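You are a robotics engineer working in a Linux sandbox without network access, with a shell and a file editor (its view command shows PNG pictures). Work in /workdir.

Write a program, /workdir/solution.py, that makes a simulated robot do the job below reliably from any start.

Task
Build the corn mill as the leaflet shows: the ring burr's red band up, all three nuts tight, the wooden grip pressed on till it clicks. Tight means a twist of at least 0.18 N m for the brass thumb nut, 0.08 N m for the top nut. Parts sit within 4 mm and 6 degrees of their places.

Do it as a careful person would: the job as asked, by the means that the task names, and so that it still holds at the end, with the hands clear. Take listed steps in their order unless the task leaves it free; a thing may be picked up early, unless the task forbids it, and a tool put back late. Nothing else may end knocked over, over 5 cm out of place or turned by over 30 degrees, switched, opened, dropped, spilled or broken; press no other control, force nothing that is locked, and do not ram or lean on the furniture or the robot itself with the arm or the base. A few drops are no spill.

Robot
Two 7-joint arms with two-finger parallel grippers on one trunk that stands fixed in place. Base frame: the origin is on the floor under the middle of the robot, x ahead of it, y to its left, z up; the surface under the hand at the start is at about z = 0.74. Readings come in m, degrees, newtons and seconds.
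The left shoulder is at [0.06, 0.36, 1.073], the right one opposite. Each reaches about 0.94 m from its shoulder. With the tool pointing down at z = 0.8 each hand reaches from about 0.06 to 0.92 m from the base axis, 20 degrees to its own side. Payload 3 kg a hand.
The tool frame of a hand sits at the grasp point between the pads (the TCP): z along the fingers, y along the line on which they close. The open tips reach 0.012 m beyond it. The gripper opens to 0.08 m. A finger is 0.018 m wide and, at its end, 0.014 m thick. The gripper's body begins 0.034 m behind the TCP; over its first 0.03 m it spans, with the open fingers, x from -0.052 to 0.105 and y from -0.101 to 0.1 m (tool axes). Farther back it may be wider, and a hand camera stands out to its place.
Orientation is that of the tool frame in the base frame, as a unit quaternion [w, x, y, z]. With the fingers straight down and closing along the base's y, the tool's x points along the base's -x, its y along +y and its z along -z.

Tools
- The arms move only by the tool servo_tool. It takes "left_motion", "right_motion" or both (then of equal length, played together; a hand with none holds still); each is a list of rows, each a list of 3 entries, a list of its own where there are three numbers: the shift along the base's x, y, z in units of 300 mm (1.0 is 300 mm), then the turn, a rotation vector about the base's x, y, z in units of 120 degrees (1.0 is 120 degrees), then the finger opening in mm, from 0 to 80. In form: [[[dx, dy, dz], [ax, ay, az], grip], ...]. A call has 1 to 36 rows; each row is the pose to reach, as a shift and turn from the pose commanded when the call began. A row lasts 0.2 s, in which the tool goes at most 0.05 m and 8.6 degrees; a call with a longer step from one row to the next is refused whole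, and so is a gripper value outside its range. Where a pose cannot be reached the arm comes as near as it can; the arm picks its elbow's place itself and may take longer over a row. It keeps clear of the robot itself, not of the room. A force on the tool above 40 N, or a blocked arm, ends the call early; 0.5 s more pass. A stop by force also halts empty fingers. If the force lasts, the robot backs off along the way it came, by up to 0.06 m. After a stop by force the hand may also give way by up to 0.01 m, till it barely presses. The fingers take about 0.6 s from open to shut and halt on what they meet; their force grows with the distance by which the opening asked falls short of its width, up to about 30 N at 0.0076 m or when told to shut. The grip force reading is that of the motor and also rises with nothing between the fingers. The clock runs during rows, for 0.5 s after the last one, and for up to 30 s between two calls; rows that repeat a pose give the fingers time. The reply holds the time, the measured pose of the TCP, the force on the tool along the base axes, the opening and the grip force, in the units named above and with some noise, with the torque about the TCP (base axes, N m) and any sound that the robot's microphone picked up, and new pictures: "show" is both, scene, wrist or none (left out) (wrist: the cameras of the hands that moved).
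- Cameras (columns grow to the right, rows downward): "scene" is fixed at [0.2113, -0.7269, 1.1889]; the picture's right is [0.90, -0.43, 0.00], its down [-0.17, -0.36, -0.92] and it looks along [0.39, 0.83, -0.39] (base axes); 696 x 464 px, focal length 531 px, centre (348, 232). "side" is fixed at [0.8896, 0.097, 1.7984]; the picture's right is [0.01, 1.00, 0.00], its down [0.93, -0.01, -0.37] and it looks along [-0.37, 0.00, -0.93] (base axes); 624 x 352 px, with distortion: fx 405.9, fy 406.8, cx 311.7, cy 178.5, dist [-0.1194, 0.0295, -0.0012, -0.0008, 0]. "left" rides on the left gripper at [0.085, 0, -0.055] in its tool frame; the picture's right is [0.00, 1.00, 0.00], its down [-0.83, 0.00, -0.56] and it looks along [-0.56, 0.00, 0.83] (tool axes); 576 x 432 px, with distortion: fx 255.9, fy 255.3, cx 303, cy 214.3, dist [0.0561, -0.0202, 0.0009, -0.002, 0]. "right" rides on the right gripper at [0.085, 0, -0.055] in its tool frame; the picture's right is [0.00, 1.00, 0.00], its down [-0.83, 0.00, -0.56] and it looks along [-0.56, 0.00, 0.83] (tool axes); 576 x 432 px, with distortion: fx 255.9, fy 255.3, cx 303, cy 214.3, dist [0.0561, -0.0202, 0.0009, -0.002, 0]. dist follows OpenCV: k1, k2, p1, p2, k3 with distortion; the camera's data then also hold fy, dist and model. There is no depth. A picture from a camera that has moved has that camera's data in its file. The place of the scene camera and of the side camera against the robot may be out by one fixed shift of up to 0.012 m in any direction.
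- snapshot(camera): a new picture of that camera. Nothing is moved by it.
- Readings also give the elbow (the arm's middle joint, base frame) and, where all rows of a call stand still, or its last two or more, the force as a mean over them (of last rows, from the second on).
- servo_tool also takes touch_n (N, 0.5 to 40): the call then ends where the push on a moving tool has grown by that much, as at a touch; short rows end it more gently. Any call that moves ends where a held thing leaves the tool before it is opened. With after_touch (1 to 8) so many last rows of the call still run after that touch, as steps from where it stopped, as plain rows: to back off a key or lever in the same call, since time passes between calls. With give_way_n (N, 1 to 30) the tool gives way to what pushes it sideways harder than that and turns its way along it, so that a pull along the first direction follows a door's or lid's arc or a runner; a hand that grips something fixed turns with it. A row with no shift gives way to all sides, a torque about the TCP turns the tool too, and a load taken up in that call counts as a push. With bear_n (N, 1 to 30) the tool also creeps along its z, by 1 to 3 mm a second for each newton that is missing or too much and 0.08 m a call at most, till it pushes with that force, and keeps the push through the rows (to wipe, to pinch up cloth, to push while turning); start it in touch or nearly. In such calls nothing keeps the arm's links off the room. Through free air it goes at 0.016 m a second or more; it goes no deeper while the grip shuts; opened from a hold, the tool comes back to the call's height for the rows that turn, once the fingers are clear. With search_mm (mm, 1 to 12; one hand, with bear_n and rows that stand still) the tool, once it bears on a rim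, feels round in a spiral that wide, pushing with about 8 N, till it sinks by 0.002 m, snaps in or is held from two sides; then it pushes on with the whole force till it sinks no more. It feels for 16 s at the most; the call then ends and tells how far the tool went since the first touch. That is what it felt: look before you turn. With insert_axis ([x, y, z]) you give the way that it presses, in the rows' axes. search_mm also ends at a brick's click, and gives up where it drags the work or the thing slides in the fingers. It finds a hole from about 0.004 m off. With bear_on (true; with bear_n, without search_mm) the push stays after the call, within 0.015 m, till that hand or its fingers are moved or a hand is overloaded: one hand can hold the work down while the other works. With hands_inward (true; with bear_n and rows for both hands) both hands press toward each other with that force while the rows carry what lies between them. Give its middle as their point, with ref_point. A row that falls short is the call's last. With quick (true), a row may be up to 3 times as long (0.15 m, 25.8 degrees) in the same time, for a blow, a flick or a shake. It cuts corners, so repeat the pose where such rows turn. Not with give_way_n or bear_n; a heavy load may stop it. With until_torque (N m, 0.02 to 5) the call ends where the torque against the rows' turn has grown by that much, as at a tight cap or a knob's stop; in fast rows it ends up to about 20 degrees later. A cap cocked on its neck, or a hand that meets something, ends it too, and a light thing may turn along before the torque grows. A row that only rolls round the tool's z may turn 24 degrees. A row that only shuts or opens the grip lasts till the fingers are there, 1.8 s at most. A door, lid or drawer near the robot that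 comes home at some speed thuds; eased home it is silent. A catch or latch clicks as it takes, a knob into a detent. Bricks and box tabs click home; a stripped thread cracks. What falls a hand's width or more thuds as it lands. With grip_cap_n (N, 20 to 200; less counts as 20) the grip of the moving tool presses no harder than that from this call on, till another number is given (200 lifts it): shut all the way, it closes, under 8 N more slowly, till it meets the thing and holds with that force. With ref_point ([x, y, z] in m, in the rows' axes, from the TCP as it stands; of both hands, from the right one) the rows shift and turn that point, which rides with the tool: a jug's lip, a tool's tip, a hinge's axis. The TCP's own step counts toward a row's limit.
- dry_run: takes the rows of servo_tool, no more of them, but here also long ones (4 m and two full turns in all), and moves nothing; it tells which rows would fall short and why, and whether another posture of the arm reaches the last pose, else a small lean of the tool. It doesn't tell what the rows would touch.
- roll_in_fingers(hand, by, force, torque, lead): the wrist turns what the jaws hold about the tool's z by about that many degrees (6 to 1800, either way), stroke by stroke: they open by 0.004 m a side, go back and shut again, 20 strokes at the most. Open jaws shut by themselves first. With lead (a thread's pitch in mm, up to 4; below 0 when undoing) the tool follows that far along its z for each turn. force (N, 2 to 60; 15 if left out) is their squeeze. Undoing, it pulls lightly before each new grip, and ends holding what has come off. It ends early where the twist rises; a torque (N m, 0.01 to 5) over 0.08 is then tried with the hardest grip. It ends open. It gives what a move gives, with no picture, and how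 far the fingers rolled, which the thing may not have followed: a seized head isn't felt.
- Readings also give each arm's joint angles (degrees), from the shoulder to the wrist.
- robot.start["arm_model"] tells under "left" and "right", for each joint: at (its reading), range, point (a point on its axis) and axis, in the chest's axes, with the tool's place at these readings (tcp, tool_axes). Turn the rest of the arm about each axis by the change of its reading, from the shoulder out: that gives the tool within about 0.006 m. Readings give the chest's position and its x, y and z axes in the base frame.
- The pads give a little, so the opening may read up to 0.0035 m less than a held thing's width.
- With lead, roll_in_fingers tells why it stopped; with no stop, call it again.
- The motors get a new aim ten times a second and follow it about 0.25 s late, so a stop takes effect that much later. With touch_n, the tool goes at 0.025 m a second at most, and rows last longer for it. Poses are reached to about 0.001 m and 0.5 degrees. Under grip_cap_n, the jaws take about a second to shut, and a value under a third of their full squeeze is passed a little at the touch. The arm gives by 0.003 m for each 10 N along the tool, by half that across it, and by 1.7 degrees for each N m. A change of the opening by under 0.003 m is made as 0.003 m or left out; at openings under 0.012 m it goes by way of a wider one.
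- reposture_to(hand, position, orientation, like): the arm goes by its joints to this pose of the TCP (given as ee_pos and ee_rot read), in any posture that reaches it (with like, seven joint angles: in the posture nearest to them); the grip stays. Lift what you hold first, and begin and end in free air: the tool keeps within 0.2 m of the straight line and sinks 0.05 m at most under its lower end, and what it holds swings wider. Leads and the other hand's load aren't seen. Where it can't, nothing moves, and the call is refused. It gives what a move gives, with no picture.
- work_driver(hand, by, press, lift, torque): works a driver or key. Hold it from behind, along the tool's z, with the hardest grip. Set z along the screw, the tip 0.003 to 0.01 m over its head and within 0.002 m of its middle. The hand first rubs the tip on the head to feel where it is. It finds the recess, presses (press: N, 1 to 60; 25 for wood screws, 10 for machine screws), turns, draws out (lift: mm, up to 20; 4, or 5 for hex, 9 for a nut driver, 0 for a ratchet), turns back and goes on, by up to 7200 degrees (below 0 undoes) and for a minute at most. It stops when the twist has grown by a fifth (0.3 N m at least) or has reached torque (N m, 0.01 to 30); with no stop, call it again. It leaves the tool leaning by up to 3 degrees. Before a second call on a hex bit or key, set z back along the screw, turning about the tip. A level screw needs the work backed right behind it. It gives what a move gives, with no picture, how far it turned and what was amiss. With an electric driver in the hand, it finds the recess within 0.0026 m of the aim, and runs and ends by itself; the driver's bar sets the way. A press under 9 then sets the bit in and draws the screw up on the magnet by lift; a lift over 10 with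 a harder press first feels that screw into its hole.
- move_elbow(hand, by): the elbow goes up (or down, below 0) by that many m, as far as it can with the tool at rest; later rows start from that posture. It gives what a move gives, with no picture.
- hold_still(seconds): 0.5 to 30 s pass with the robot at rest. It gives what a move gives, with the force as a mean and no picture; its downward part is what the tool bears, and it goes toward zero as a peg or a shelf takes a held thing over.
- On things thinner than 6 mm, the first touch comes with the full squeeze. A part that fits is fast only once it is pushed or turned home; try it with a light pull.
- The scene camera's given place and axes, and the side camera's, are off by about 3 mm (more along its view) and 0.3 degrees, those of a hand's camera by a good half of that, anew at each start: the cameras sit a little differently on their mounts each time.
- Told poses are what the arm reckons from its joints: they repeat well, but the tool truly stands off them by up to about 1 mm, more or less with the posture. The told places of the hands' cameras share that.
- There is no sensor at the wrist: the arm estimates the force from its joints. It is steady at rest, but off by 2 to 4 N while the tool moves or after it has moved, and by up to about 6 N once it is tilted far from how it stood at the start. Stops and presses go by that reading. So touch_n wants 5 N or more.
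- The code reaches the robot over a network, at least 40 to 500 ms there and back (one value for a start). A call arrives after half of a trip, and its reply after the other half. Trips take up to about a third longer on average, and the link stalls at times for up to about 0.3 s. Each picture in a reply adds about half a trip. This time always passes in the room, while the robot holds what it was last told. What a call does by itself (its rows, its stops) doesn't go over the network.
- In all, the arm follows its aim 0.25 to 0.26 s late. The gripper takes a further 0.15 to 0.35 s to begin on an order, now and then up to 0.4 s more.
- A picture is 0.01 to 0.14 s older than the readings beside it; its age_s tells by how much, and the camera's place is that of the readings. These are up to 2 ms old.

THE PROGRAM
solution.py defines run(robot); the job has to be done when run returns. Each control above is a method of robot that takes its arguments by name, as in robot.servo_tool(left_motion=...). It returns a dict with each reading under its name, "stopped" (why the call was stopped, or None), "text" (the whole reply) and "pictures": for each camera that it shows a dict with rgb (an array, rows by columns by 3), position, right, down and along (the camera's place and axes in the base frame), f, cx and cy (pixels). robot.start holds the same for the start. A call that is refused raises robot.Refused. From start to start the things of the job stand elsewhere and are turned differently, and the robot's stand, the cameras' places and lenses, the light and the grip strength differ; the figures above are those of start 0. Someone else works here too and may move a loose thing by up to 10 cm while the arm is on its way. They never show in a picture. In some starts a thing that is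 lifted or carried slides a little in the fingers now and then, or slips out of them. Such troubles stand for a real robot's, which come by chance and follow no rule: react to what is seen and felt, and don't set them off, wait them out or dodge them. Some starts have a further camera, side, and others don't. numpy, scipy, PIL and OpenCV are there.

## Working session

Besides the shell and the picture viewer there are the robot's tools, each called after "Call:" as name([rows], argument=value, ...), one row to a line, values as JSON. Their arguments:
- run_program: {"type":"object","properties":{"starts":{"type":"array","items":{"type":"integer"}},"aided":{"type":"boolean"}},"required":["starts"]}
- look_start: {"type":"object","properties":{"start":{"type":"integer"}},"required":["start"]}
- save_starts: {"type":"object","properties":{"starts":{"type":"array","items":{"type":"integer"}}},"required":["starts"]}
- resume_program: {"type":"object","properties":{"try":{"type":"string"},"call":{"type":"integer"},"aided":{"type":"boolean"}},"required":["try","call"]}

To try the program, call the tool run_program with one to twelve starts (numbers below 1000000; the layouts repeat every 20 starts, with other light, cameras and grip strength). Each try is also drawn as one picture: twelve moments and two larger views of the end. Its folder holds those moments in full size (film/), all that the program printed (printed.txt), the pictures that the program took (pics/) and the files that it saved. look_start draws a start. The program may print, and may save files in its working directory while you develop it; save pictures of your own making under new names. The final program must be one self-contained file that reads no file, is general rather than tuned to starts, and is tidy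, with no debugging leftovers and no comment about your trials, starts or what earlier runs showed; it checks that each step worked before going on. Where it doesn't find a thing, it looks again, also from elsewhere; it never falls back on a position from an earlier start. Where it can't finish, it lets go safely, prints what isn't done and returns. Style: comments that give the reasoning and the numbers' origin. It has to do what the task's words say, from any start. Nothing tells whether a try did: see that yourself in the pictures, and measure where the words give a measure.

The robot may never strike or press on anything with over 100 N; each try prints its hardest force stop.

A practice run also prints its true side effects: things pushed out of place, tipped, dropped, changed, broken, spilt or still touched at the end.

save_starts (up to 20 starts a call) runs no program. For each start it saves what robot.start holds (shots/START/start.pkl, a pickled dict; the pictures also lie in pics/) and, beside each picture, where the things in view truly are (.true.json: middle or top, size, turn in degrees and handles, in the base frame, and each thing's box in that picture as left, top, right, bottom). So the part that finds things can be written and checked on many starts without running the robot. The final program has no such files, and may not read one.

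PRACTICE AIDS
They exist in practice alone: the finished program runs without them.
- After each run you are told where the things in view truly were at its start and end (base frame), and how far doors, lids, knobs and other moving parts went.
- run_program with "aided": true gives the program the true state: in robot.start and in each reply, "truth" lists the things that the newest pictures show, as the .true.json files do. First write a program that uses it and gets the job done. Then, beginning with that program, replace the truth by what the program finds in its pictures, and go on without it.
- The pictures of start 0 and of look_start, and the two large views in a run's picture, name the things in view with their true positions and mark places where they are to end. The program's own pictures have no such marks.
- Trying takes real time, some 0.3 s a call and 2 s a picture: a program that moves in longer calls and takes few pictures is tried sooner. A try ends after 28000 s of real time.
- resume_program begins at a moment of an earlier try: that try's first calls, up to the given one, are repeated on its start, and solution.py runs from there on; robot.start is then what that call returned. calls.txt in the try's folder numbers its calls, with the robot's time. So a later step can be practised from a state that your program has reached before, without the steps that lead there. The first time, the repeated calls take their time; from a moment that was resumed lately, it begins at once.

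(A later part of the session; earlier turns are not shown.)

```bash
cd /workdir && cat src/g_porter.py
```

```text
# ---------------------------------------------------------------- finding, taking and putting down loose parts

@dataclass(eq=False)
class Hold:
    """A way to take a part."""
    width: float  # what the opening then reads, mm
    tool: np.ndarray  # the tool's pose in the part's axes
    cost: float = 0.0


@dataclass
class Plan:
    cost: float
    hold: Hold
    pick: Option
    place: Option = None


HOVER, NEAR = 60, 28  # mm over the hold: from where the hand looks at a part before it takes it
ABOVE_MILL = TABLE + 215 * MM  # the spindle's top is at 193 mm


def cheapest(plans):
    return min(plans, key=lambda plan: plan.cost, default=None)


class Porter:
    def __init__(self, robot, things, mill):
        readings = dict(robot.start)
        self.robot, self.things, self.mill = robot, things, mill
        self.arms = [Arm(robot, side, readings) for side in ("left", "right")]
        self.eyes = Eyes(robot, self.arms, things)
        self.planner = Planner(self.arms, things, mill)
        self.tries = Counter()  # (arm, hold): how often that was begun and came to nothing
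        self.slid = set()  # the things that a hand has slid over the table

    # -------- looking

    def survey(self, leaflet, wall):
        """Each hand looks at its half of the table twice, from well above the leaflet's top (0.27 m)."""
        views = {arm: [] for arm in self.arms}
        for x, y, z, tilt in ((0.45, 0.28, 1.18, 40), (0.56, 0.22, 1.20, 15)):  # the camera's place
            for arm, sign in zip(self.arms, (1, -1)):
                arm.set_grip(80)
                tool = moved(hand_down(0, tilt), [x, y * sign, z]) @ shift(*-self.eyes.mounts[arm][:3, 3] / MM)
                self.planner.hop(arm, arm.kinematics.postures([tool])[0][0])
            for arm in self.arms:
                views[arm].append((self.eyes.shoot(arm), arm.pose))
        for arm in self.arms:
            self.eyes.calibrate(arm, [self.robot.start["pictures"][arm.side]] + [shot for shot, _ in views[arm]])
        pictures = [self.eyes.develop(arm, *view) for arm in self.arms for view in views[arm]]
        bare, viewed = map_table(pictures)
        self.eyes.table = find_table(bare, viewed)
        wall.pose = on_table(self.eyes.table[1, 0], 0)
        leaflet.pose = self.eyes.measure(leaflet, find_leaflet(bare, self.eyes.table), pictures, 9, (-1.5, 0, 1.5)).pose
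        wall.lost = leaflet.lost = False
        self.eyes.search(self.missing(), pictures)

    def missing(self):
        return [thing for thing in self.things if thing.lost and thing.tint]

    def view(self, point, distance, tilts=(30, 10)):
        """A picture of a point, from a side that a hand gets to well; None if there is none."""
        ahead = apply(self.eyes.mounts[self.arms[0]], np.array([0, 0, distance]))
        hands = [hand_down(yaw, tilt) for yaw in range(0, 360, 45) for tilt in tilts]
        options = self.planner.options(self.arms, [[moved(hand, point - apply(hand, ahead))] for hand in hands], 80)
        if not options:
            return None
        best = min(options, key=lambda option: option.cost + 2 * self.tries["view", option.number])
        self.tries["view", best.number] += 1
        self.planner.start(best)
        best.arm.set_grip(80)
        return self.eyes.look(best.arm)

    def find(self, thing):
        """Looks for a lost thing where it was last, and then all over the table."""
        low, high = self.eyes.table
        places = [np.array([x, y, TABLE]) for x in (low[0] + 0.18, high[0] - 0.25)
                  for y in np.linspace(low[1] + 0.15, high[1] - 0.15, 4)]
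        if thing.pose is not None:
            last = np.r_[thing.pose[:2, 3], TABLE]
            places = [last] + sorted(places, key=lambda place: np.linalg.norm(place - last))
        for place in places:
            picture = self.view(place, 0.36) if thing.lost else None
            if picture:
                self.eyes.search(self.missing(), [picture])
        if thing.lost:
            raise Trouble(f"the {thing.name} is nowhere to be seen")

    def locate(self, part, picture):
        """Measures a part and what it stands on."""
        if part.root is self.mill:
            self.eyes.measure_mill(self.mill, picture)
        else:
            self.eyes.confirm(part.root, picture)
        if part.base and part.shape is SPINDLE and not part.root.lost:
            self.eyes.measure_pin(part, picture)

    # -------- choosing an arm, a hold and a way

    def movable(self, *but):
        """The things on the table that a hand can move out of the way."""
        roots = [thing.root for thing in self.planner.standing() if thing.holds]
        return [root for root in roots if not root.lost and root not in [self.mill, *(thing.root for thing in but)]]

    def picks(self, part, hold, arms, onward=lambda tool: [], waiting=(), load=None):
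        """Plans to get down to a part. `onward` gives the poses that the hand has to go on to from there."""
        tools = [part.pose @ twist @ hold.tool for twist in part.turns]
        ways = [[raised(tool, HOVER), raised(tool, NEAR), tool, *onward(tool)] for tool in tools]
        options = self.planner.options(arms, ways, hold.width + 14, load, [part], self.movable(part, *waiting))
        return [Plan(option.cost + hold.cost + 2 * self.tries[option.arm, hold], hold, option) for option in options]

    def plan_carry(self, part, way, twists):
        """The best arm and hold to pick a part up and to take it along a way, twisted about its axis as suits."""
        plans = []
        for hold in sorted(part.holds, key=lambda hold: hold.cost):
            if plans and cheapest(plans).cost < hold.cost + 1.5:
                break
            ways = [[pose @ twist @ hold.tool for pose in way] for twist in twists]
            places = self.planner.options(self.arms, ways, hold.width + 8, (part.shape, inverse(hold.tool)), [part],
                                          self.movable(part))
            for plan in self.picks(part, hold, {place.arm for place in places}) if places else ():
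                place = next(place for place in places if place.arm is plan.pick.arm)
                plans.append(Plan(plan.cost + place.cost, hold, plan.pick, place))
        return cheapest(plans)

    def plan_slide(self, part, spots, waiting=()):
        """The best way to slide a part straight to one of some spots, which are given best first."""
        holds = [hold for hold in part.slides if self.picks(part, hold, self.arms, waiting=waiting)]
        middle, plans = apply(part.pose, part.shape.middle), []
        for spot in spots if holds else ():
            offset = np.r_[spot - middle[:2], 0]
            path = [moved(part.pose, share * offset) for share in np.linspace(0, 1, 12)]
            if min(self.planner.room(part.shape, pose, [part, *self.movable()]) for pose in path) > 3 * MM:
                plans += [plan for hold in holds for plan in self.picks(
                    part, hold, self.arms, lambda tool: [moved(tool, offset)], waiting, (part.shape, inverse(hold.tool)))]
            if plans and (cheapest(plans).cost < 10 or len(plans) > 40):
                break
        return cheapest(plans)

    def free_spots(self, part, keep_clear, toll=0.15):
        """Places on the table for a part's middle, the best first: roomy, near, and well within both arms' reach.

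        `toll` is how much room a longer way has to gain.
        """
        low, high = self.eyes.table
        points = CELLS[::4, ::4].reshape(-1, 3) + UP * 20 * MM
        placed = [(thing.shape, thing.pose) for thing in self.planner.standing([part])] + list(keep_clear)
        room = np.min([shape.distance(apply(inverse(pose), points)) for shape, pose in placed]
                      + [*(points[:, :2] - low).T, *(high - points[:, :2]).T], 0) - part.shape.radius
        cost = (toll * np.linalg.norm(points - part.pose[:3, 3], axis=1) - np.minimum(room, 0.09)
                + 0.3 * np.maximum(0, np.linalg.norm((points[:, :2] - [0.55, 0]) * [2, 1], axis=1) - 0.3))
        spots = []
        for point in points[np.argsort(cost)][room[np.argsort(cost)] > 10 * MM, :2]:
            if all(np.linalg.norm(point - spot) > 50 * MM for spot in spots):
                spots.append(point)
        return spots

    # -------- handling

    def surround(self, part, plan):
        """Takes the open fingers down to a part, and looks twice on the way: someone may have moved things."""
        arm, hold = plan.pick.arm, plan.hold
        self.tries[arm, hold] += 1
        part.pose = planned = part.pose @ part.turns[plan.pick.number]
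        arm.set_grip(hold.width + 14)
        self.planner.start(plan.pick)
        for height in (NEAR, 0):
            picture = self.eyes.look(arm)
            self.locate(part, picture)
            self.eyes.review(picture, part.root)
            if part.root.lost or gap(part.pose, planned) > 10 * MM:
                self.tries[arm, hold] -= 1
                raise Trouble(f"the {part.name} isn't where it was")
            tool = part.pose @ hold.tool
            if self.planner.rate([arm.pose, tool], hold.width + 13, ignore=[part])[0] == np.inf:
                raise Trouble(f"there is no room beside the {part.name}")
            if arm.advance(raised(tool, height), 5) > 4:
                raise Trouble(f"the hand met something on its way to the {part.name}")
        arm.move(tool)

    def pinch(self, part, plan):
        """Shuts the fingers on a part; their opening tells whether they got it."""
        arm = plan.pick.arm
        self.surround(part, plan)
        arm.set_grip(0)
        if abs(arm.opening - plan.hold.width) > 3.5:
            arm.set_grip(plan.hold.width + 14)
            part.root.lost = part.root is not self.mill
            raise Trouble(f"the fingers didn't get the {part.name}")
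        return arm

    def take(self, part, plan):
        """Lifts a part. A look before that tells how it sits in the fingers, as its height is still known."""
        arm = self.pinch(part, plan)
        if part.base is None:
            found = self.eyes.measure(part, part.pose, [self.eyes.look(arm)], 4)
            part.pose = found.pose if found.support > FOUND else part.pose
        lift = max(HOVER, (ABOVE_MILL - part.pose[2, 3]) / MM if part.root is self.mill else 0)
        part.ride_on(arm)
        arm.held = part
        arm.move(raised(arm.pose, lift), 15)
        return arm

    def slide(self, part, plan):
        arm = self.pinch(part, plan)
        offset = plan.pick.way[-1][:3, 3] - plan.pick.way[-2][:3, 3]
        arm.move(moved(arm.pose, offset), 8)
        part.pose = moved(part.pose, offset)
        self.slid.add(part)
        arm.set_grip(plan.hold.width + 14)
        arm.move(raised(arm.pose, HOVER))
        self.eyes.confirm(part, self.eyes.look(arm))

    def put_down(self, arm, keep_clear=()):
        """Sets the held part down on a free spot, or back into its stand."""
        part, opening = arm.held, arm.opening + 8
        centred = shift(*-part.shape.middle[:2] / MM)
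        choices = [[part.stand.pose @ shift(z=6) @ twist for twist in part.turns]] if part.stand else (
            [on_table(*spot, yaw) @ centred for yaw in range(0, 360, 30)] for spot in self.free_spots(part, keep_clear))
        for poses in choices:
            ways = [[raised(pose, height) @ inverse(part.offset) for height in (HOVER, 0)] for pose in poses]
            options = self.planner.options([arm], ways, opening, None if part.stand else (part.shape, part.offset))
            if options:
                pose = poses[options[0].number]
                self.planner.start(options[0])
                if not arm.lower(raised(pose, -1), 2 if part.stand else 0):
                    raise Trouble(f"the {part.name} can't be put down there")
                arm.let_go(opening, part.stand)
                part.pose = pose
                arm.move(raised(arm.pose, HOVER))
                self.locate(part, self.eyes.look(arm))
                return
        raise Trouble(f"there is no place to put the {part.name} down")

    def set_aside(self, part, keep_clear=(), waiting=()):
        """Moves a part to a roomy spot. `waiting` are the parts for whose sake that is done."""
        lift = cheapest(plan for hold in part.holds for plan in self.picks(part, hold, self.arms, waiting=waiting))
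        plan = lift or self.plan_slide(part, self.free_spots(part, keep_clear, toll=0.9), waiting)
        if plan is None:
            raise Trouble(f"no hand gets at the {part.name}")
        self.clear(plan.pick.blockers, [*keep_clear, *plan.pick.sweep], [*waiting, part])
        if lift:
            self.put_down(self.take(part, plan), keep_clear)
        else:
            self.slide(part, plan)

    def clear(self, blockers, keep_clear, waiting):
        for blocker in dict.fromkeys(blockers):
            self.set_aside(blocker, keep_clear, waiting)

    def fetch(self, part, way, twists):
        """Brings a part to the start of a way, after clearing that. Gives the arm and the part's twist on the way."""
        for _ in range(5):
            self.find(part.root)
            plan = self.plan_carry(part, way, twists)
            if plan is None:  # it can't be held as needed where it stands
                self.set_aside(part)
            elif blockers := plan.pick.blockers + plan.place.blockers:
                self.clear(blockers[:1], plan.pick.sweep + plan.place.sweep, [])
            else:
                arm = self.take(part, plan)
                self.planner.travel(arm, plan.place.joints)
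                return arm, twists[plan.place.number]
        raise Trouble(f"no hand can fit the {part.name}")

    def recover(self):
        """After trouble the hands rise clear, and what they hold goes back on the table."""
        for arm in self.arms:
            if not arm.held and arm.grip == 0:
                arm.set_grip(arm.opening + 14)
            low = (ABOVE_MILL - (arm.held or arm).pose[2, 3]) / MM
            if low > 0:
                arm.move(raised(arm.pose, low), touch_n=15)
            if arm.held:
                self.put_down(arm)
```

```bash
cd /workdir && cat src/h_job.py
```

```text
# ---------------------------------------------------------------- the job

def hold(width, z, x=0, y=0, yaw=0, tilt=0, cost=0.0):
    return Hold(width, shift(x, y, z) @ hand_down(yaw, tilt), cost)


def round_holds(width, z):
    """For a small round part. Right beside the mill or the leaflet, the hand has to lean away from that."""
    return [hold(width, z), hold(width, z, tilt=-20, cost=4)]


def presses(top, xs=(0,), y=0, yaws=(90,)):
    """The shut finger tips aim 2.5 mm under a part's top, which presses with 5 to 10 N: enough to slide it."""
    return [hold(0, top - 2.5 + reach, x, y, yaw, tilt, cost=abs(x) / 25 + abs(tilt) / 10)
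            for x in xs for yaw in yaws for tilt, reach in ((0, 12), (-20, 14.3), (30, 14.9))]


@dataclass
class Seat:
    """Where a part goes: down along the axis of a pin. Heights are in mm, in the pin's axes."""
    pin: Thing
    entry: float  # where the part first meets the pin
    height: float  # where it comes to rest
    short: float = 0  # the hand would hit the mill on the last mm, so the part is let go this much higher
    slack: float = 3  # how far off its seat it may seem


class Job(Porter):
    """The steps of the leaflet."""

    def __init__(self, robot):
        self.leaflet, self.wall = Thing("leaflet", LEAFLET, symmetry=360), Thing("wall", WALL)
        body = Thing("mill body", BODY, (0.34, -0.28), 360)
        self.posts = [Thing("post", POST, base=body, offset=shift(x, 0, 85)) for x in (-POST_X, POST_X)]
        # The drawer is held near its front, with the palm leaning away from the body.
        self.drawer = Thing("drawer", DRAWER, (0.27, -0.42), 360, [
            hold(55.4, 22, y=y, yaw=yaw, tilt=tilt, cost=(y - 25 + abs(abs(tilt) - 15)) / 20)
            for y in (25, 40) for yaw, tilt in ((90, -15), (-90, 15), (-90, 25), (90, -10))],
            presses(36, y=-3, yaws=(0, 180)))
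        self.block = Thing("peg block", PEG_BLOCK, (0.24, -0.35), 90, slides=[hold(7.8, 121)])  # by the spindle
        self.block_home = None
        # The spindle's hexagon stands square to its block, so its turn is known but for 30 degrees.
        self.spindle = Thing("spindle", SPINDLE, None, 30, [hold(7.8, 115)], base=self.block, offset=shift(z=6))
        # Burrs and hopper go far down the spindle. With the hand tilted, that passes between the palm and the camera.
        self.cone = Thing("cone burr", CONE, (0.01, -0.02), 0, [hold(22.1, 30, tilt=t) for t in (48, 45, 42, 0)])
        self.ring = Thing("ring burr", RING, (0.03, -0.04), 0, [hold(53.5, 28, tilt=t) for t in (45, 42, 0)])
        self.hopper = Thing("hopper", HOPPER, (0.52, -0.45), 0,
                            [hold(3.6, 54, y=y, tilt=tilt) for y in (47.2, -47.2) for tilt in (40, 0)])
        self.bridge = Thing("bridge", BRIDGE, (-0.22, -0.21), 180,
                            [hold(21.8, 14, x, cost=abs(x) / 8) for x in (0, 32, -32)], presses(12, (0, 50, -50)))
        self.thumb_nuts = [Thing("thumb nut", THUMB_NUT, (0.28, -0.97), 0, round_holds(24.7, 17)) for _ in self.posts]
        self.spacer = Thing("spacer", SPACER, (0.04, -0.09), 0, round_holds(18.2, 17))
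        self.crank = Thing("crank", CRANK, (0.86, -0.13), 360, [hold(15.3, 13.5, x=32, yaw=yaw) for yaw in (0, 180)],
                           presses(10, (32,), yaws=(90, -90)))
        self.peg = Thing("crank's peg", PEG, base=self.crank, offset=shift(CRANK_ARM))
        self.top_nut = Thing("top nut", TOP_NUT, (0.04, -0.05), 0, round_holds(25, 19))
        self.grip = Thing("grip", GRIP, (0.26, -0.39), 0, round_holds(26.8, 30))
        # The large and striking things are sought first.
        super().__init__(robot, [self.leaflet, self.wall, body, *self.posts, self.drawer, self.block, self.spindle,
                                 self.hopper, self.bridge, self.crank, *self.thumb_nuts, self.grip, self.ring,
                                 self.cone, self.spacer, self.top_nut], body)

    def steps(self):
        body, spindle, stack = self.mill, self.spindle, self.stack
        yield "find the parts", self.find_all
        yield "put the drawer in", self.insert_drawer
        yield "push the drawer home", self.push_drawer
        yield "put the peg block back", self.return_block
        yield "fit the spindle", partial(stack, spindle, Seat(body, 65, 50, slack=5))
        # Seen from straight above, the small cone's height shows only roughly.
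        yield "fit the cone burr", partial(stack, self.cone, Seat(spindle, 143, 18, short=12, slack=12))
        yield "fit the ring burr", partial(stack, self.ring, Seat(body, 193, 67, short=9))
        yield "fit the hopper", partial(stack, self.hopper, Seat(body, 193, 87))
        yield "fit the bridge", partial(stack, self.bridge, Seat(body, 161, 138, short=11), Seat(spindle, 143, 122))
        for nut, post in zip(self.thumb_nuts, self.posts):
            yield "put a thumb nut on", partial(stack, nut, Seat(post, 76, 71, slack=4))
            yield "tighten that thumb nut", partial(self.tighten_thumb_nut, nut)
        yield "fit the spacer", partial(stack, self.spacer, Seat(spindle, 143, 100))
        yield "fit the crank", partial(stack, self.crank, Seat(spindle, 143, 120))
        yield "put the top nut on", partial(stack, self.top_nut, Seat(spindle, 143, 136.5, slack=4))
        yield "tighten the top nut", self.tighten_top_nut
        yield "put the grip on", partial(stack, self.grip, Seat(self.peg, 21.3, 13, slack=4))
        yield "press the grip home", self.press_grip

    def find_all(self):
        if self.wall.lost:
            self.survey(self.leaflet, self.wall)
        for thing in self.missing():
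            self.find(thing)
        self.block_home = self.block.pose

    def return_block(self):
        """If the block had to make way for the drawer, it goes back while the spindle still gives a hold."""
        for _ in range(3):
            self.find(self.block)
            if self.block not in self.slid or gap(self.block.pose, self.block_home) < 25 * MM:
                return
            if plan := self.plan_slide(self.block, [self.block_home[:2, 3]]):
                self.clear(plan.pick.blockers, plan.pick.sweep, [self.block])
                self.slide(self.block, plan)
        raise Trouble("the peg block isn't back in its place")

    # -------- the drawer

    def drawer_at(self, y, z=14.0):
        """A pose of the drawer before or in the body. Home is at y = -58; its runners are at z = 14."""
        return self.mill.pose @ shift(0, y, z)

    def check_drawer(self, picture, y):
        """Measures the drawer, which should be in as far as y. Tells by how many mm it isn't."""
        self.eyes.measure_mill(self.mill, picture)
        self.drawer.pose = self.drawer_at(y + 4)
        found = self.eyes.measure_rise(self.drawer, picture, self.mill.pose[:3, 1] * (-140 - y) * MM)
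        if found.support < FOUND:
            raise Trouble("the drawer doesn't show in its opening")
        self.drawer.pose = found.pose
        return y - self.drawer.offset[1, 3] / MM

    def insert_drawer(self):
        """Held by its sides, the drawer goes in by 40 mm before the palm nears the body; there it lies safely."""
        drawer = self.drawer
        arm, _ = self.fetch(drawer, [self.drawer_at(-172, 70), self.drawer_at(-172), self.drawer_at(-108)], [np.eye(4)])
        picture = self.eyes.look(arm)
        self.eyes.measure_mill(self.mill, picture)
        self.eyes.review(picture, self.mill)
        for z in (15.3, 14, 16.5):  # the opening is 2.7 mm higher than the drawer
            arm.put(self.drawer_at(-164, 24), 5, touch_n=TOUCH)
            self.aim(arm, self.mill)
            arm.lower(self.drawer_at(-164, z), searches=0)
            arm.advance(self.drawer_at(-115, z) @ inverse(drawer.offset))
            if gap(drawer.pose, self.drawer_at(-115, z)) < 8 * MM:
                break
            arm.put(self.drawer_at(-164, z), 5)
        else:
            raise Trouble("the drawer doesn't go into its opening")
        arm.let_go(arm.opening + 10, self.mill)
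        drawer.pose = self.drawer_at(-115)
        arm.move(raised(arm.pose, 45), 15)

    def push_drawer(self):
        """The fingers push the front on both sides of the knob; they touch it with the tool 24 mm before the drawer."""
        start = self.drawer.offset[1, 3] / MM - 40
        stations = [(start, 90), (start, 38), (-80, 38)]
        hands = [hand_down(yaw, tilt) for yaw, tilt in ((90, -15), (-90, 15), (-90, 25), (90, -10))]
        options = self.planner.options(self.arms, [[self.drawer_at(*at) @ hand for at in stations] for hand in hands],
                                       30, ignore=[self.drawer])
        if not options:
            raise Trouble("no hand gets at the drawer's front")
        arm, hand = options[0].arm, hands[options[0].number]
        self.planner.start(options[0])
        arm.set_grip(30)
        self.eyes.measure_mill(self.mill, self.eyes.look(arm))
        if arm.advance(self.drawer_at(start, 38) @ hand) > 3:
            arm.move(self.drawer_at(start, 90) @ hand)
            self.check_drawer(self.eyes.look(arm), -115)
            raise Trouble("the hand met something before the drawer")
        if arm.advance(self.drawer_at(-88, 38) @ hand) < 3:  # the last mm go slowly, so that it comes home gently
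            arm.move(self.drawer_at(-79, 38) @ hand, 1.5, touch_n=TOUCH)
        arm.move(moved(arm.pose, -15 * MM * self.mill.pose[:3, 1]))
        arm.move(self.drawer_at(-110, 90) @ hand)
        self.drawer.pose = self.drawer_at(-58)
        if self.check_drawer(self.eyes.look(arm), -58) > 2.5:
            raise Trouble("the drawer isn't home")

    # -------- parts that go onto a pin

    def aim(self, arm, pin):
        """Measures the mill, the held part and the pin in one picture, so that the camera's errors cancel."""
        picture = self.eyes.look(arm)
        self.eyes.measure_mill(self.mill, picture)
        self.eyes.measure_load(arm.held, picture)
        if pin is self.peg:
            self.eyes.measure_crank(self.crank, picture)
        elif pin is not self.mill and not self.eyes.measure_pin(pin, picture):
            # The part hides the pin's top, so the hand steps aside for a look.
            hand = hand_shape(round(arm.opening))
            aside = max((arm.pose @ shift(y=y) for y in (25, -25)), key=lambda tool: self.planner.room(hand, tool))
            arm.move(aside, touch_n=TOUCH)
            self.eyes.measure_pin(pin, self.eyes.look(arm))

    def turn_in_crank(self, arm, seat):
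        """The crank's hexagon has some 15 degrees of play each way, so few tries meet the spindle's."""
        for yaw in (0, 30, 15, -15):
            axis = moved(seat.pin.pose, np.r_[(self.crank.pose - seat.pin.pose @ shift(z=131))[:2, 3], 0])
            arm.put(axis @ shift(z=132) @ turn("z", yaw), 5)
            if arm.lower(axis @ shift(z=seat.height - 1) @ turn("z", yaw), searches=0):
                arm.put(spun(self.crank.pose, -yaw, self.crank.pose[:3, 3]), 5)
                return True
            arm.move(raised(arm.pose, 2))
        return False

    def thread(self, arm, seats, twist):
        """Takes the held part from above a pin down to its seat."""
        part = arm.held
        self.aim(arm, seats[0].pin)
        for seat in seats:
            def at(height, seat=seat):
                return seat.pin.pose @ shift(z=height) @ twist

            # The second move takes out what the first one fell short by.
            if any(arm.put(at(seat.entry + 4), 5, touch_n=TOUCH + 2) for _ in range(2)):
                raise Trouble(f"the {part.name} met something over the mill")
            if part is self.crank:
                done = arm.lower(at(132)) and self.turn_in_crank(arm, seat)
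            else:
                done = arm.lower(at(seat.height + (seat.short or -1)))
            if not done:
                raise Trouble(f"the {part.name} doesn't go down")

    def check_seat(self, arm, part, seat):
        """Sees that a part sits where it should: from where the hand is, and in doubt from other sides."""
        fits = []
        for count in range(3):
            picture = self.view(part.pose[:3, 3], 0.2, (10, -10)) if count else self.eyes.look(arm)
            if picture:
                self.eyes.measure_mill(self.mill, picture)
                self.eyes.measure_pin(self.spindle, picture)
                fits.append(self.eyes.measure_rise(part, picture, UP * (seat.entry - seat.height) * MM))
                if fits[-1].support > SEATED and fits[-1].pose[2, 3] - part.pose[2, 3] < seat.slack * MM:
                    return
        found = max(fits, key=support_of)
        if found.support < FOUND:
            part.lose()
            raise Trouble(f"the {part.name} doesn't show on the mill")
        part.pose = found.pose
        raise Trouble(f"the {part.name} hangs over its seat")

    @staticmethod
    def retreat(arm):
        arm.move(raised(arm.pose, max(45, (ABOVE_MILL - arm.pose[2, 3]) / MM)), 15)

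    def stack(self, part, seat, *before):
        """Fits a part onto a pin; `before` is another pin that it has to pass first."""
        seats = [*before, seat]
        way = [each.pin.pose @ shift(z=z) for each in seats for z in (each.entry + 4, each.height + each.short)]
        arm, twist = self.fetch(part, [raised(way[0], 21), *way], part.turns)
        opening = arm.opening + 8
        with suppress(Slip):  # what slips out over its pin may well land on its seat
            self.thread(arm, seats, twist)
        arm.held = None
        arm.set_grip(opening)
        part.base, part.offset, part.lost = seat.pin, shift(z=seat.height), False
        if part is self.bridge:
            part.offset = part.offset @ twist
        if part is self.crank:
            part.offset = part.offset @ turn("y", 4)  # it droops till its end lies on the thumb nut
        self.retreat(arm)
        self.check_seat(arm, part, seat)

    # -------- nuts and grip

    def reach(self, part, sweep=0):
        """Takes upright open fingers round a part on the mill, with room to roll clockwise by so many degrees."""
        plan = cheapest(self.picks(part, part.holds[0], self.arms,
                                   lambda tool: [tool @ turn("z", roll) for roll in range(30, sweep + 1, 30)]))
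        if plan is None:
            raise Trouble(f"no hand gets at the {part.name} on the mill")
        self.surround(part, plan)
        return plan.pick.arm, plan.hold

    def centre_on(self, arm, nut, hold):
        """Sees how far down a nut is, and centres the open fingers on it. Gives its height on its pin in mm."""
        picture = self.eyes.look(arm)
        self.eyes.measure_mill(self.mill, picture)
        nut.pose = raised(nut.pose, -4)
        found = self.eyes.measure_rise(nut, picture, UP * 6 * MM)
        if found.support < FOUND:
            nut.pose = raised(nut.pose, 4)
            raise Trouble(f"the {nut.name} doesn't show between the fingers")
        nut.pose = found.pose
        height = nut.offset[2, 3] / MM
        nut.offset = shift(z=height)
        arm.move(moved(hand_down(yaw_of(arm.pose) + 180), found.pose[:3, 3] + UP * hold.tool[2, 3]))
        return height, picture

    def tighten_thumb_nut(self, nut):
        """Six turns of 1 mm take it down to the bridge. The wrist's twist is a rough reading, hence 0.25 N m."""
        arm, hold = self.reach(nut, 150)
        for _ in range(7):
            text = arm.call("roll_in_fingers", hand=arm.side, by=720, lead=1.0, torque=0.25)["text"]
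            arm.set_grip(hold.width + 14)
            height, _ = self.centre_on(arm, nut, hold)
            if "rose to the torque" in text and height < 66.5:
                nut.offset = shift(z=65)
                self.retreat(arm)
                return
        raise Trouble("the thumb nut doesn't get tight")

    def stroke(self, arm, degrees, press=0.0):
        """Shuts, turns the top nut clockwise and opens again, pressing it down by so many mm of the arm's give."""
        arm.set_grip(0)
        arm.servo([(-UP * press * MM * share, np.zeros(3)) for share in (0.5, 1)])
        arm.roll(degrees, sink=bool(press) * degrees / 360)
        arm.servo([(UP * press * MM * share, np.zeros(3)) for share in (0.5, 1)])
        arm.set_grip(36)
        arm.roll(-degrees)

    def hard_stroke(self, arm, degrees):
        """A stroke with 25 N down and some 8 N sideways: the spindle then takes over 0.1 N m before it turns along."""
        free, side = arm.push, -4.5 * MM * self.mill.pose[:3, 1]
        arm.set_grip(0)
        arm.servo([(side * share, np.zeros(3)) for share in (0.5, 1)])
        arm.stay(10, bear_n=25)
        arm.roll(degrees, 8, bear_n=25)
        arm.unload(free)
        arm.servo([(-side * share, np.zeros(3)) for share in (0.5, 1)])
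        arm.set_grip(36)
        arm.roll(-degrees)

    def crank_bearing(self):
        return yaw_of(inverse(self.mill.pose) @ self.crank.pose)

    def tighten_top_nut(self):
        """The spindle turns freely, and the crank's hexagon slips under 0.08 N m; but pressed down, the spindle is
        braked on its foot. The nut is as tight as that brake is strong once it takes the crank along."""
        nut = self.top_nut
        arm, hold = self.reach(nut, 240)

        def crank_follows():
            before = self.crank_bearing()
            height, picture = self.centre_on(arm, nut, hold)
            self.eyes.measure_crank(self.crank, picture)
            return abs(wrap(self.crank_bearing() - before)) > 30 and height < 131.5

        for _ in range(14):  # six turns take it down to the crank
            self.stroke(arm, 240, 3.5)
            if crank_follows():
                break
        followed = 0
        for _ in range(5):
            self.hard_stroke(arm, 90)
            followed += crank_follows()
            if followed == 2:
                break
        else:
            raise Trouble("the top nut doesn't get tight")
        # The crank goes back over the thumb nut, as in the leaflet: that bears it when the grip is pressed on.
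        for _ in range(6):
            if abs(self.crank_bearing()) < 4:
                nut.offset = shift(z=130)
                self.retreat(arm)
                return
            left = self.crank_bearing() % 360
            self.stroke(arm, min(240, left - 15 if left > 40 else left))
            crank_follows()
        raise Trouble("the crank doesn't stop over the thumb nut")

    def press_grip(self):
        """It snaps on at 15 to 18 N; at 30 N the fingers would slide on it."""
        arm, hold = self.reach(self.grip)
        free, arm.clicked = arm.push, False
        arm.set_grip(0)
        for force in (22, 28):
            arm.stay(15, bear_n=force)
            if arm.clicked:
                break
        arm.unload(free)
        arm.set_grip(hold.width + 8)
        self.retreat(arm)
        if not arm.clicked:
            raise Trouble("the grip didn't click")
        self.grip.offset = shift(z=10)
        self.check_seat(arm, self.grip, Seat(self.peg, 21.3, 10))

    # -------- the whole

    def attempt(self, step):
        """Does a step, and after trouble tries it again. Gives the last trouble if it stays undone."""
        trouble = None
        self.tries.clear()
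        for _ in range(8):
            try:
                if trouble:
                    self.recover()
                    if self.mill.pose is not None:
                        self.find(self.mill)
                step()
                return None
            except Trouble as newest:
                trouble = newest
                print(f"Trouble: {trouble}.")
        return trouble

    def clear_hands(self):
        self.recover()
        for arm in self.arms:
            self.planner.park(arm)


def run(robot):
    job = Job(robot)
    steps = list(job.steps())
    for number, (name, step) in enumerate(steps):
        if trouble := job.attempt(step):
            print(f"Stopped, as {trouble}. Not done: {', '.join(name for name, _ in steps[number:])}.")
            break
    else:
        print("The mill is built.")
    job.attempt(job.clear_hands)
```

```bash
cd /workdir && cat dev/hooks.py dev/re2.py dev/n.py; ls; ls runs 2>/dev/null | tail
```

```text
# ---------------------------------------------------------------- development hooks (not in the final program)
import io, os, pickle, sys, time, traceback
np.set_printoptions(suppress=True, precision=1, linewidth=220, floatmode='fixed')
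NOTE = open('notes.txt', 'w')
_print = print
def note(*a): _print(*a, file=NOTE, flush=True)
def print(*a): _print('#%d' % DEV['n'], *a); note('PRINT', *a)
DEV = dict(n=0, job=None, truth=[], step=0, picture=None)
SHAPE_NAMES = {id(v): k for k, v in list(globals().items()) if isinstance(v, Shape)}
TRUE_NAME = {'drawer': 'meal drawer', 'hopper': 'copper hopper', 'thumb nut': 'brass thumb nut', 'grip': 'wooden grip', 'leaflet': 'mill leaflet'}
TRUE_OFFSET = {'mill body': shift(0, 22.5), 'meal drawer': shift(0, -33), 'crank': shift(-38), 'mill leaflet': shift(0, -96.5)}

class Saver(pickle.Pickler):
    def persistent_id(self, o):
        if isinstance(o, Shape): return 'shape:' + SHAPE_NAMES[id(o)]
        if isinstance(o, Spy): return 'robot'
        if isinstance(o, type) and o.__name__ in ('Job', 'Arm', 'Thing', 'Hold', 'Eyes', 'Planner', 'Kinematics', 'Seat'): return 'shape:' + o.__name__
        if isinstance(o, dict) and o is DEV['job'].arms[0].readings.get('pictures'): return 'none'
def freeze(job):
    b = io.BytesIO(); Saver(b).dump(job); return b.getvalue()
def thaw(data, robot):
    class Loader(pickle.Unpickler):
        def persistent_load(self, key): return robot if key == 'robot' else None if key == 'none' else globals()[key[6:]]
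    return Loader(io.BytesIO(data)).load()
def stack_names():
    return '>'.join(f.name for f in traceback.extract_stack() if f.filename == traceback.extract_stack()[-1].filename and f.name not in (
        'call', 'servo', 'attempt', 'move', 'put', 'run', 'spied', 'record', 'stack_names', 'wrapped', 'logged', 'stay', 'shoot', '<genexpr>', 'step_logged', 'hop'))
def body_frame():
    mill = DEV['job'].mill
    return np.eye(4) if mill.pose is None else inverse(mill.pose)

class Spy:
    def __init__(self, robot): self.robot, self.start, self.Refused = robot, robot.start, robot.Refused
    def __getattr__(self, control):
        def spied(**a):
            side = a.get('hand') or a.get('camera') or ('left' if 'left_motion' in a else 'right' if 'right_motion' in a else None)
            try: r = getattr(self.robot, control)(**a)
            except self.Refused as e:
                note('REFUSED', control, side, stack_names(), e); raise
            DEV['n'] += 1
            try: record(side, a, {**DEV['job'].arms[0].readings, 'truth': None, 'pictures': None, **r})
            except Exception: note('HOOK', traceback.format_exc())
            return r
        def record(side, a, r):
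            if r.get('truth') and r['pictures']: DEV['truth'] = r['truth']
            if control == 'hold_still' and a['seconds'] == 0.5: return r
            B = body_frame(); line = '#%d t%.0f %s %s' % (DEV['n'], r['t'], control[:4], stack_names())
            if side in ('left', 'right'):
                R = Rotation.from_quat(np.roll(r[side + '_ee_rot'], -1)).as_matrix(); Rb = B[:3, :3] @ R
                line += ' %s p%s yaw %.0f lean %.0f F%s w%.1f' % (side[0], apply(B, np.array(r[side + '_ee_pos'])) / MM, math.degrees(math.atan2(-Rb[0, 1], Rb[1, 1])), math.degrees(math.acos(min(1, -R[2, 2]))),
                        B[:3, :3] @ r[side + '_contact_force'], r[side + '_gripper_width'] / MM)
                if control[:4] in ('repo', 'roll'): line += ' q%s' % np.round(r[side + '_joint angles']).astype(int)
            opts = {k: v for k, v in a.items() if 'motion' not in k and k not in ('hand', 'position', 'orientation', 'like', 'camera', 'insert_axis')}
            extra = [l.replace("the force on the tool changed by as much as was asked; the commanded pose now lies on the row's line, as far along as the tool got", 'TOUCH')
                     for l in r['text'].split('\n') if l and not l.startswith(('t:', 'chest', 'left_', 'right_', 'left joints', 'right joints', 'truth'))]
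            note(line, opts or '', extra or '')
            if control == 'snapshot':
                pic = dict(r['pictures'][side]); pic['png'] = cv2.imencode('.png', pic.pop('rgb'))[1]
                with open('log.pkl', 'ab') as f:
                    pickle.dump(dict(n=DEV['n'], where=stack_names(), hand=side, pic=pic, truth=r.get('truth'), job=freeze(DEV['job'])), f)
            return r
        return spied

def versus(thing, pose=None):
    """belief in the body's frame, and its error against the truth"""
    pose = thing.pose if pose is None else pose
    if pose is None: return '%s ?' % thing.name
    P = body_frame() @ pose if thing is not DEV['job'].mill else pose
    text = '%s%s %s yaw %.1f lean %.1f' % (thing.name, ' LOST' if thing.lost else '', P[:3, 3] / MM, yaw_of(P), lean_of(P))
    ts = [t for t in DEV['truth'] if t['name'] == TRUE_NAME.get(thing.name, thing.name)]
    if ts:
        t = min(ts, key=lambda t: np.linalg.norm(np.array(t['centre']) - pose[:3, 3]))
        T = moved(turn('z', t['yaw']), [*t['centre'][:2], t['foot_top_z'][0]]) @ TRUE_OFFSET.get(t['name'], np.eye(4))
        mid = np.array([0, 0, thing.shape.middle[2]])
        e = body_frame()[:3, :3] @ (apply(pose, mid) - apply(T, mid)) / MM
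        text += ' ERR%s%s' % (e, '!!' if np.linalg.norm(e) > 3 else '')
        if thing.symmetry: text += ' dyaw %.1f' % wrap(yaw_of(pose) - t['yaw'], thing.symmetry)
        if t.get('tilt', 0) > 1.5: text += ' truetilt %.0f' % t['tilt']
        if 'nut' in thing.name or thing.name in ('spindle', 'crank'): text += ' trueyaw %.1f' % t['yaw']
    return text
def watch(name):
    inner = getattr(Eyes, name)
    def wrapped(self, thing, *a, **k):
        t0 = time.process_time(); DEV['supports'] = outer = DEV.get('supports', []); DEV['supports'] = mine = []
        try:
            r = inner(self, thing, *a, **k); return r
        finally:
            DEV['supports'] = outer + mine if len(traceback.extract_stack()) and stack_names().endswith(('measure_mill', 'review')) else []
            if not stack_names().endswith('measure_mill'):
                r = locals().get('r')
                note('     ', name, versus(thing, r.pose if isinstance(r, Fit) else None), 'sup', ' '.join(mine[-4:]), '(%.1fs)' % (time.process_time() - t0))
    setattr(Eyes, name, wrapped)
for _n in ('confirm', 'measure_mill', 'measure_pin', 'measure_load', 'measure_rise', 'measure_crank'): watch(_n)
_fit = fit
def fit(*a, **k):
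    r = _fit(*a, **k); DEV.setdefault('supports', []).append('%.2f/%d' % (r.support, r.points)); return r
_search = Eyes.search
def search(self, wanted, pictures):
    t0 = time.process_time(); _search(self, wanted, pictures)
    for t in wanted: note('      search', versus(t))
    note('      search took %.0fs' % (time.process_time() - t0))
Eyes.search = search
_surround = Porter.surround
def logged(self, part, plan):
    note('  PLAN', part.name, plan.pick.arm.side, 'hold', (part.holds + part.slides if type(part.holds) is type(part.slides) else [*part.holds, *part.slides]).index(plan.hold), 'cost %.1f' % plan.cost)
    _surround(self, part, plan)
Porter.surround = logged

def run(robot):
    robot = Spy(robot); first = 0
    if robot.start['t'] > 1:
        spec = open('/workdir/dev/resume.txt').read().split()
        state = pickle.load(open('/workdir/runs/%s/state_%s.pkl' % tuple(spec[:2]), 'rb'))
        job = thaw(state['job'], robot); first = state['step']; DEV['n'] = int(spec[1]); last = int(spec[2]) if len(spec) > 2 else 99
        job.arms[0].readings.update(robot.start)
    else:
        job = Job(robot); last = int(open('/workdir/dev/last.txt').read()) if os.path.exists('/workdir/dev/last.txt') else 99
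        with open('log.pkl', 'ab') as f: pickle.dump(dict(n=0, where='start', start={k: v for k, v in robot.start.items()}), f)
    DEV['job'] = job; DEV['truth'] = robot.start.get('truth', [])
    steps = list(job.steps())
    for number, (name, step) in list(enumerate(steps))[first:last + 1]:
        note('==== STEP %d %s at call %d cpu %.0f' % (number, name, DEV['n'], time.process_time()))
        pickle.dump(dict(job=freeze(job), step=number), open('state_%d.pkl' % DEV['n'], 'wb'))
        if trouble := job.attempt(step):
            print(f"Stopped, as {trouble}. Not done: {', '.join(name for name, _ in steps[number:])}.")
            break
    else:
        print("The mill is built.")
    job.attempt(job.clear_hands)
    note('==== END cpu %.0f' % time.process_time())
import os
os.environ['OMP_NUM_THREADS']=os.environ['OPENBLAS_NUM_THREADS']='1'
from lib import *
import io,time
TRUE_NAME = {'drawer': 'meal drawer', 'hopper': 'copper hopper', 'thumb nut': 'brass thumb nut', 'grip': 'wooden grip', 'leaflet': 'mill leaflet'}
def thaw(data):
    class Loader(pickle.Unpickler):
        def persistent_load(self,key): return None if key in('robot','none') else SOL.__dict__[key[6:]]
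    return Loader(io.BytesIO(data)).load()
_L={}
def log(run):
    if run not in _L: _L[run]={e['n']:e for e in load('/workdir/runs/%s/log.pkl'%run) if e['n']}
    return _L[run]
def at(run,n):
    L=log(run); e=L[max(k for k in L if k<=n)]; J=thaw(e['job']); arm=next(a for a in J.arms if a.side==e['hand']); rgb(e)
    return J,arm,J.eyes.develop(arm,e['pic'],arm.pose),e
def truth(e,thing,pose=None):
    pose=thing.pose if pose is None else pose
    ts=[t for t in e['truth'] or [] if t['name']==TRUE_NAME.get(thing.name,thing.name)]
    return min(ts,key=lambda t:np.linalg.norm(np.array(t['centre'])-pose[:3,3])) if ts else None
def err(e,thing,pose=None):
    pose=thing.pose if pose is None else pose; t=truth(e,thing,pose)
    if t is None: return np.full(3,np.nan)
    mid=np.array([0,0,thing.shape.middle[2]]); return (apply(pose,mid)-apply(true_pose(t),mid))/MM
def show(J,P,things,full=True,z=1):
    return overlay(P,[(t.shape,t.pose,J.eyes.covers(t,t.pose)) for t in things],z=z if full else 430,box=(288,216,288) if full else None)[72*z:-72*z] if full else overlay(P,[(t.shape,t.pose,J.eyes.covers(t,t.pose)) for t in things],z=430)
import sys,re
# usage: n.py run from to [-v]   (call numbers); hides travel and snapshots unless -v
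a,b=int(sys.argv[2]),int(sys.argv[3]); n=0
for l in open('/workdir/runs/%s/notes.txt'%sys.argv[1]):
    m=re.match(r'#(\d+)',l)
    if m: n=int(m.group(1))
    if not a<=n<=b: continue
    if '-v' not in sys.argv and m and (' snap ' in l or (' repo ' in l and '[\'' not in l)): continue
    if '-e' in sys.argv and m and not re.search("stopped|heard|search_mm",l): continue
    l=re.sub(r'\[\s+','[',l.rstrip()); l=re.sub(r'  +',' ',l); l=re.sub(r'(serv|snap|repo|roll) (\S*>)?(\w+>\w+)',r'\3',l); l=l.replace('stopped: stopped in ','').replace(" lean 0.0","").replace("{'touch_n': 6}","T6")
    print(l[:260])
__pycache__
all_true.txt
dev
notes.txt
pics
proto
runs
shots
solution.py
src
start0
v
016_start212
016_start213
016_start214
016_start216
017_start225
017_start229
018_start225
018_start229
019_start225
019_start229
```

View /workdir/v/a.png

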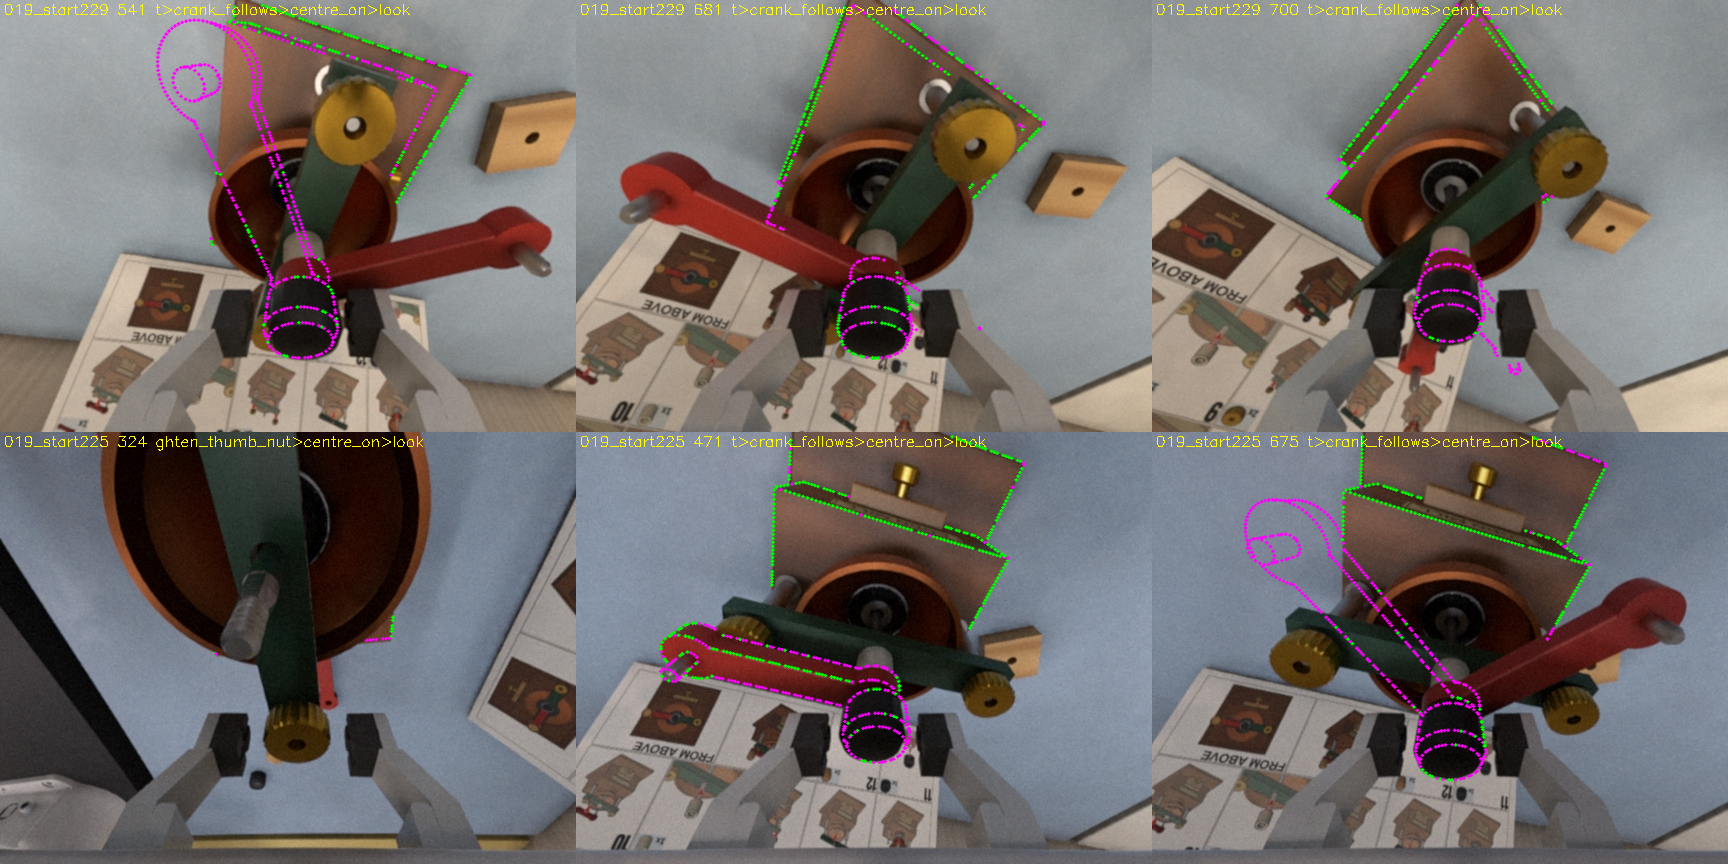

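```bash
cd /workdir; ls runs/019_start229 | head -40
```

```text
calls.txt
film
film.png
log.pkl
notes.txt
pics
printed.txt
solution.py
state_0.pkl
state_106.pkl
state_136.pkl
state_16.pkl
state_162.pkl
state_187.pkl
state_217.pkl
state_242.pkl
state_272.pkl
state_303.pkl
state_336.pkl
state_361.pkl
state_391.pkl
state_417.pkl
state_57.pkl
state_68.pkl
state_84.pkl
```

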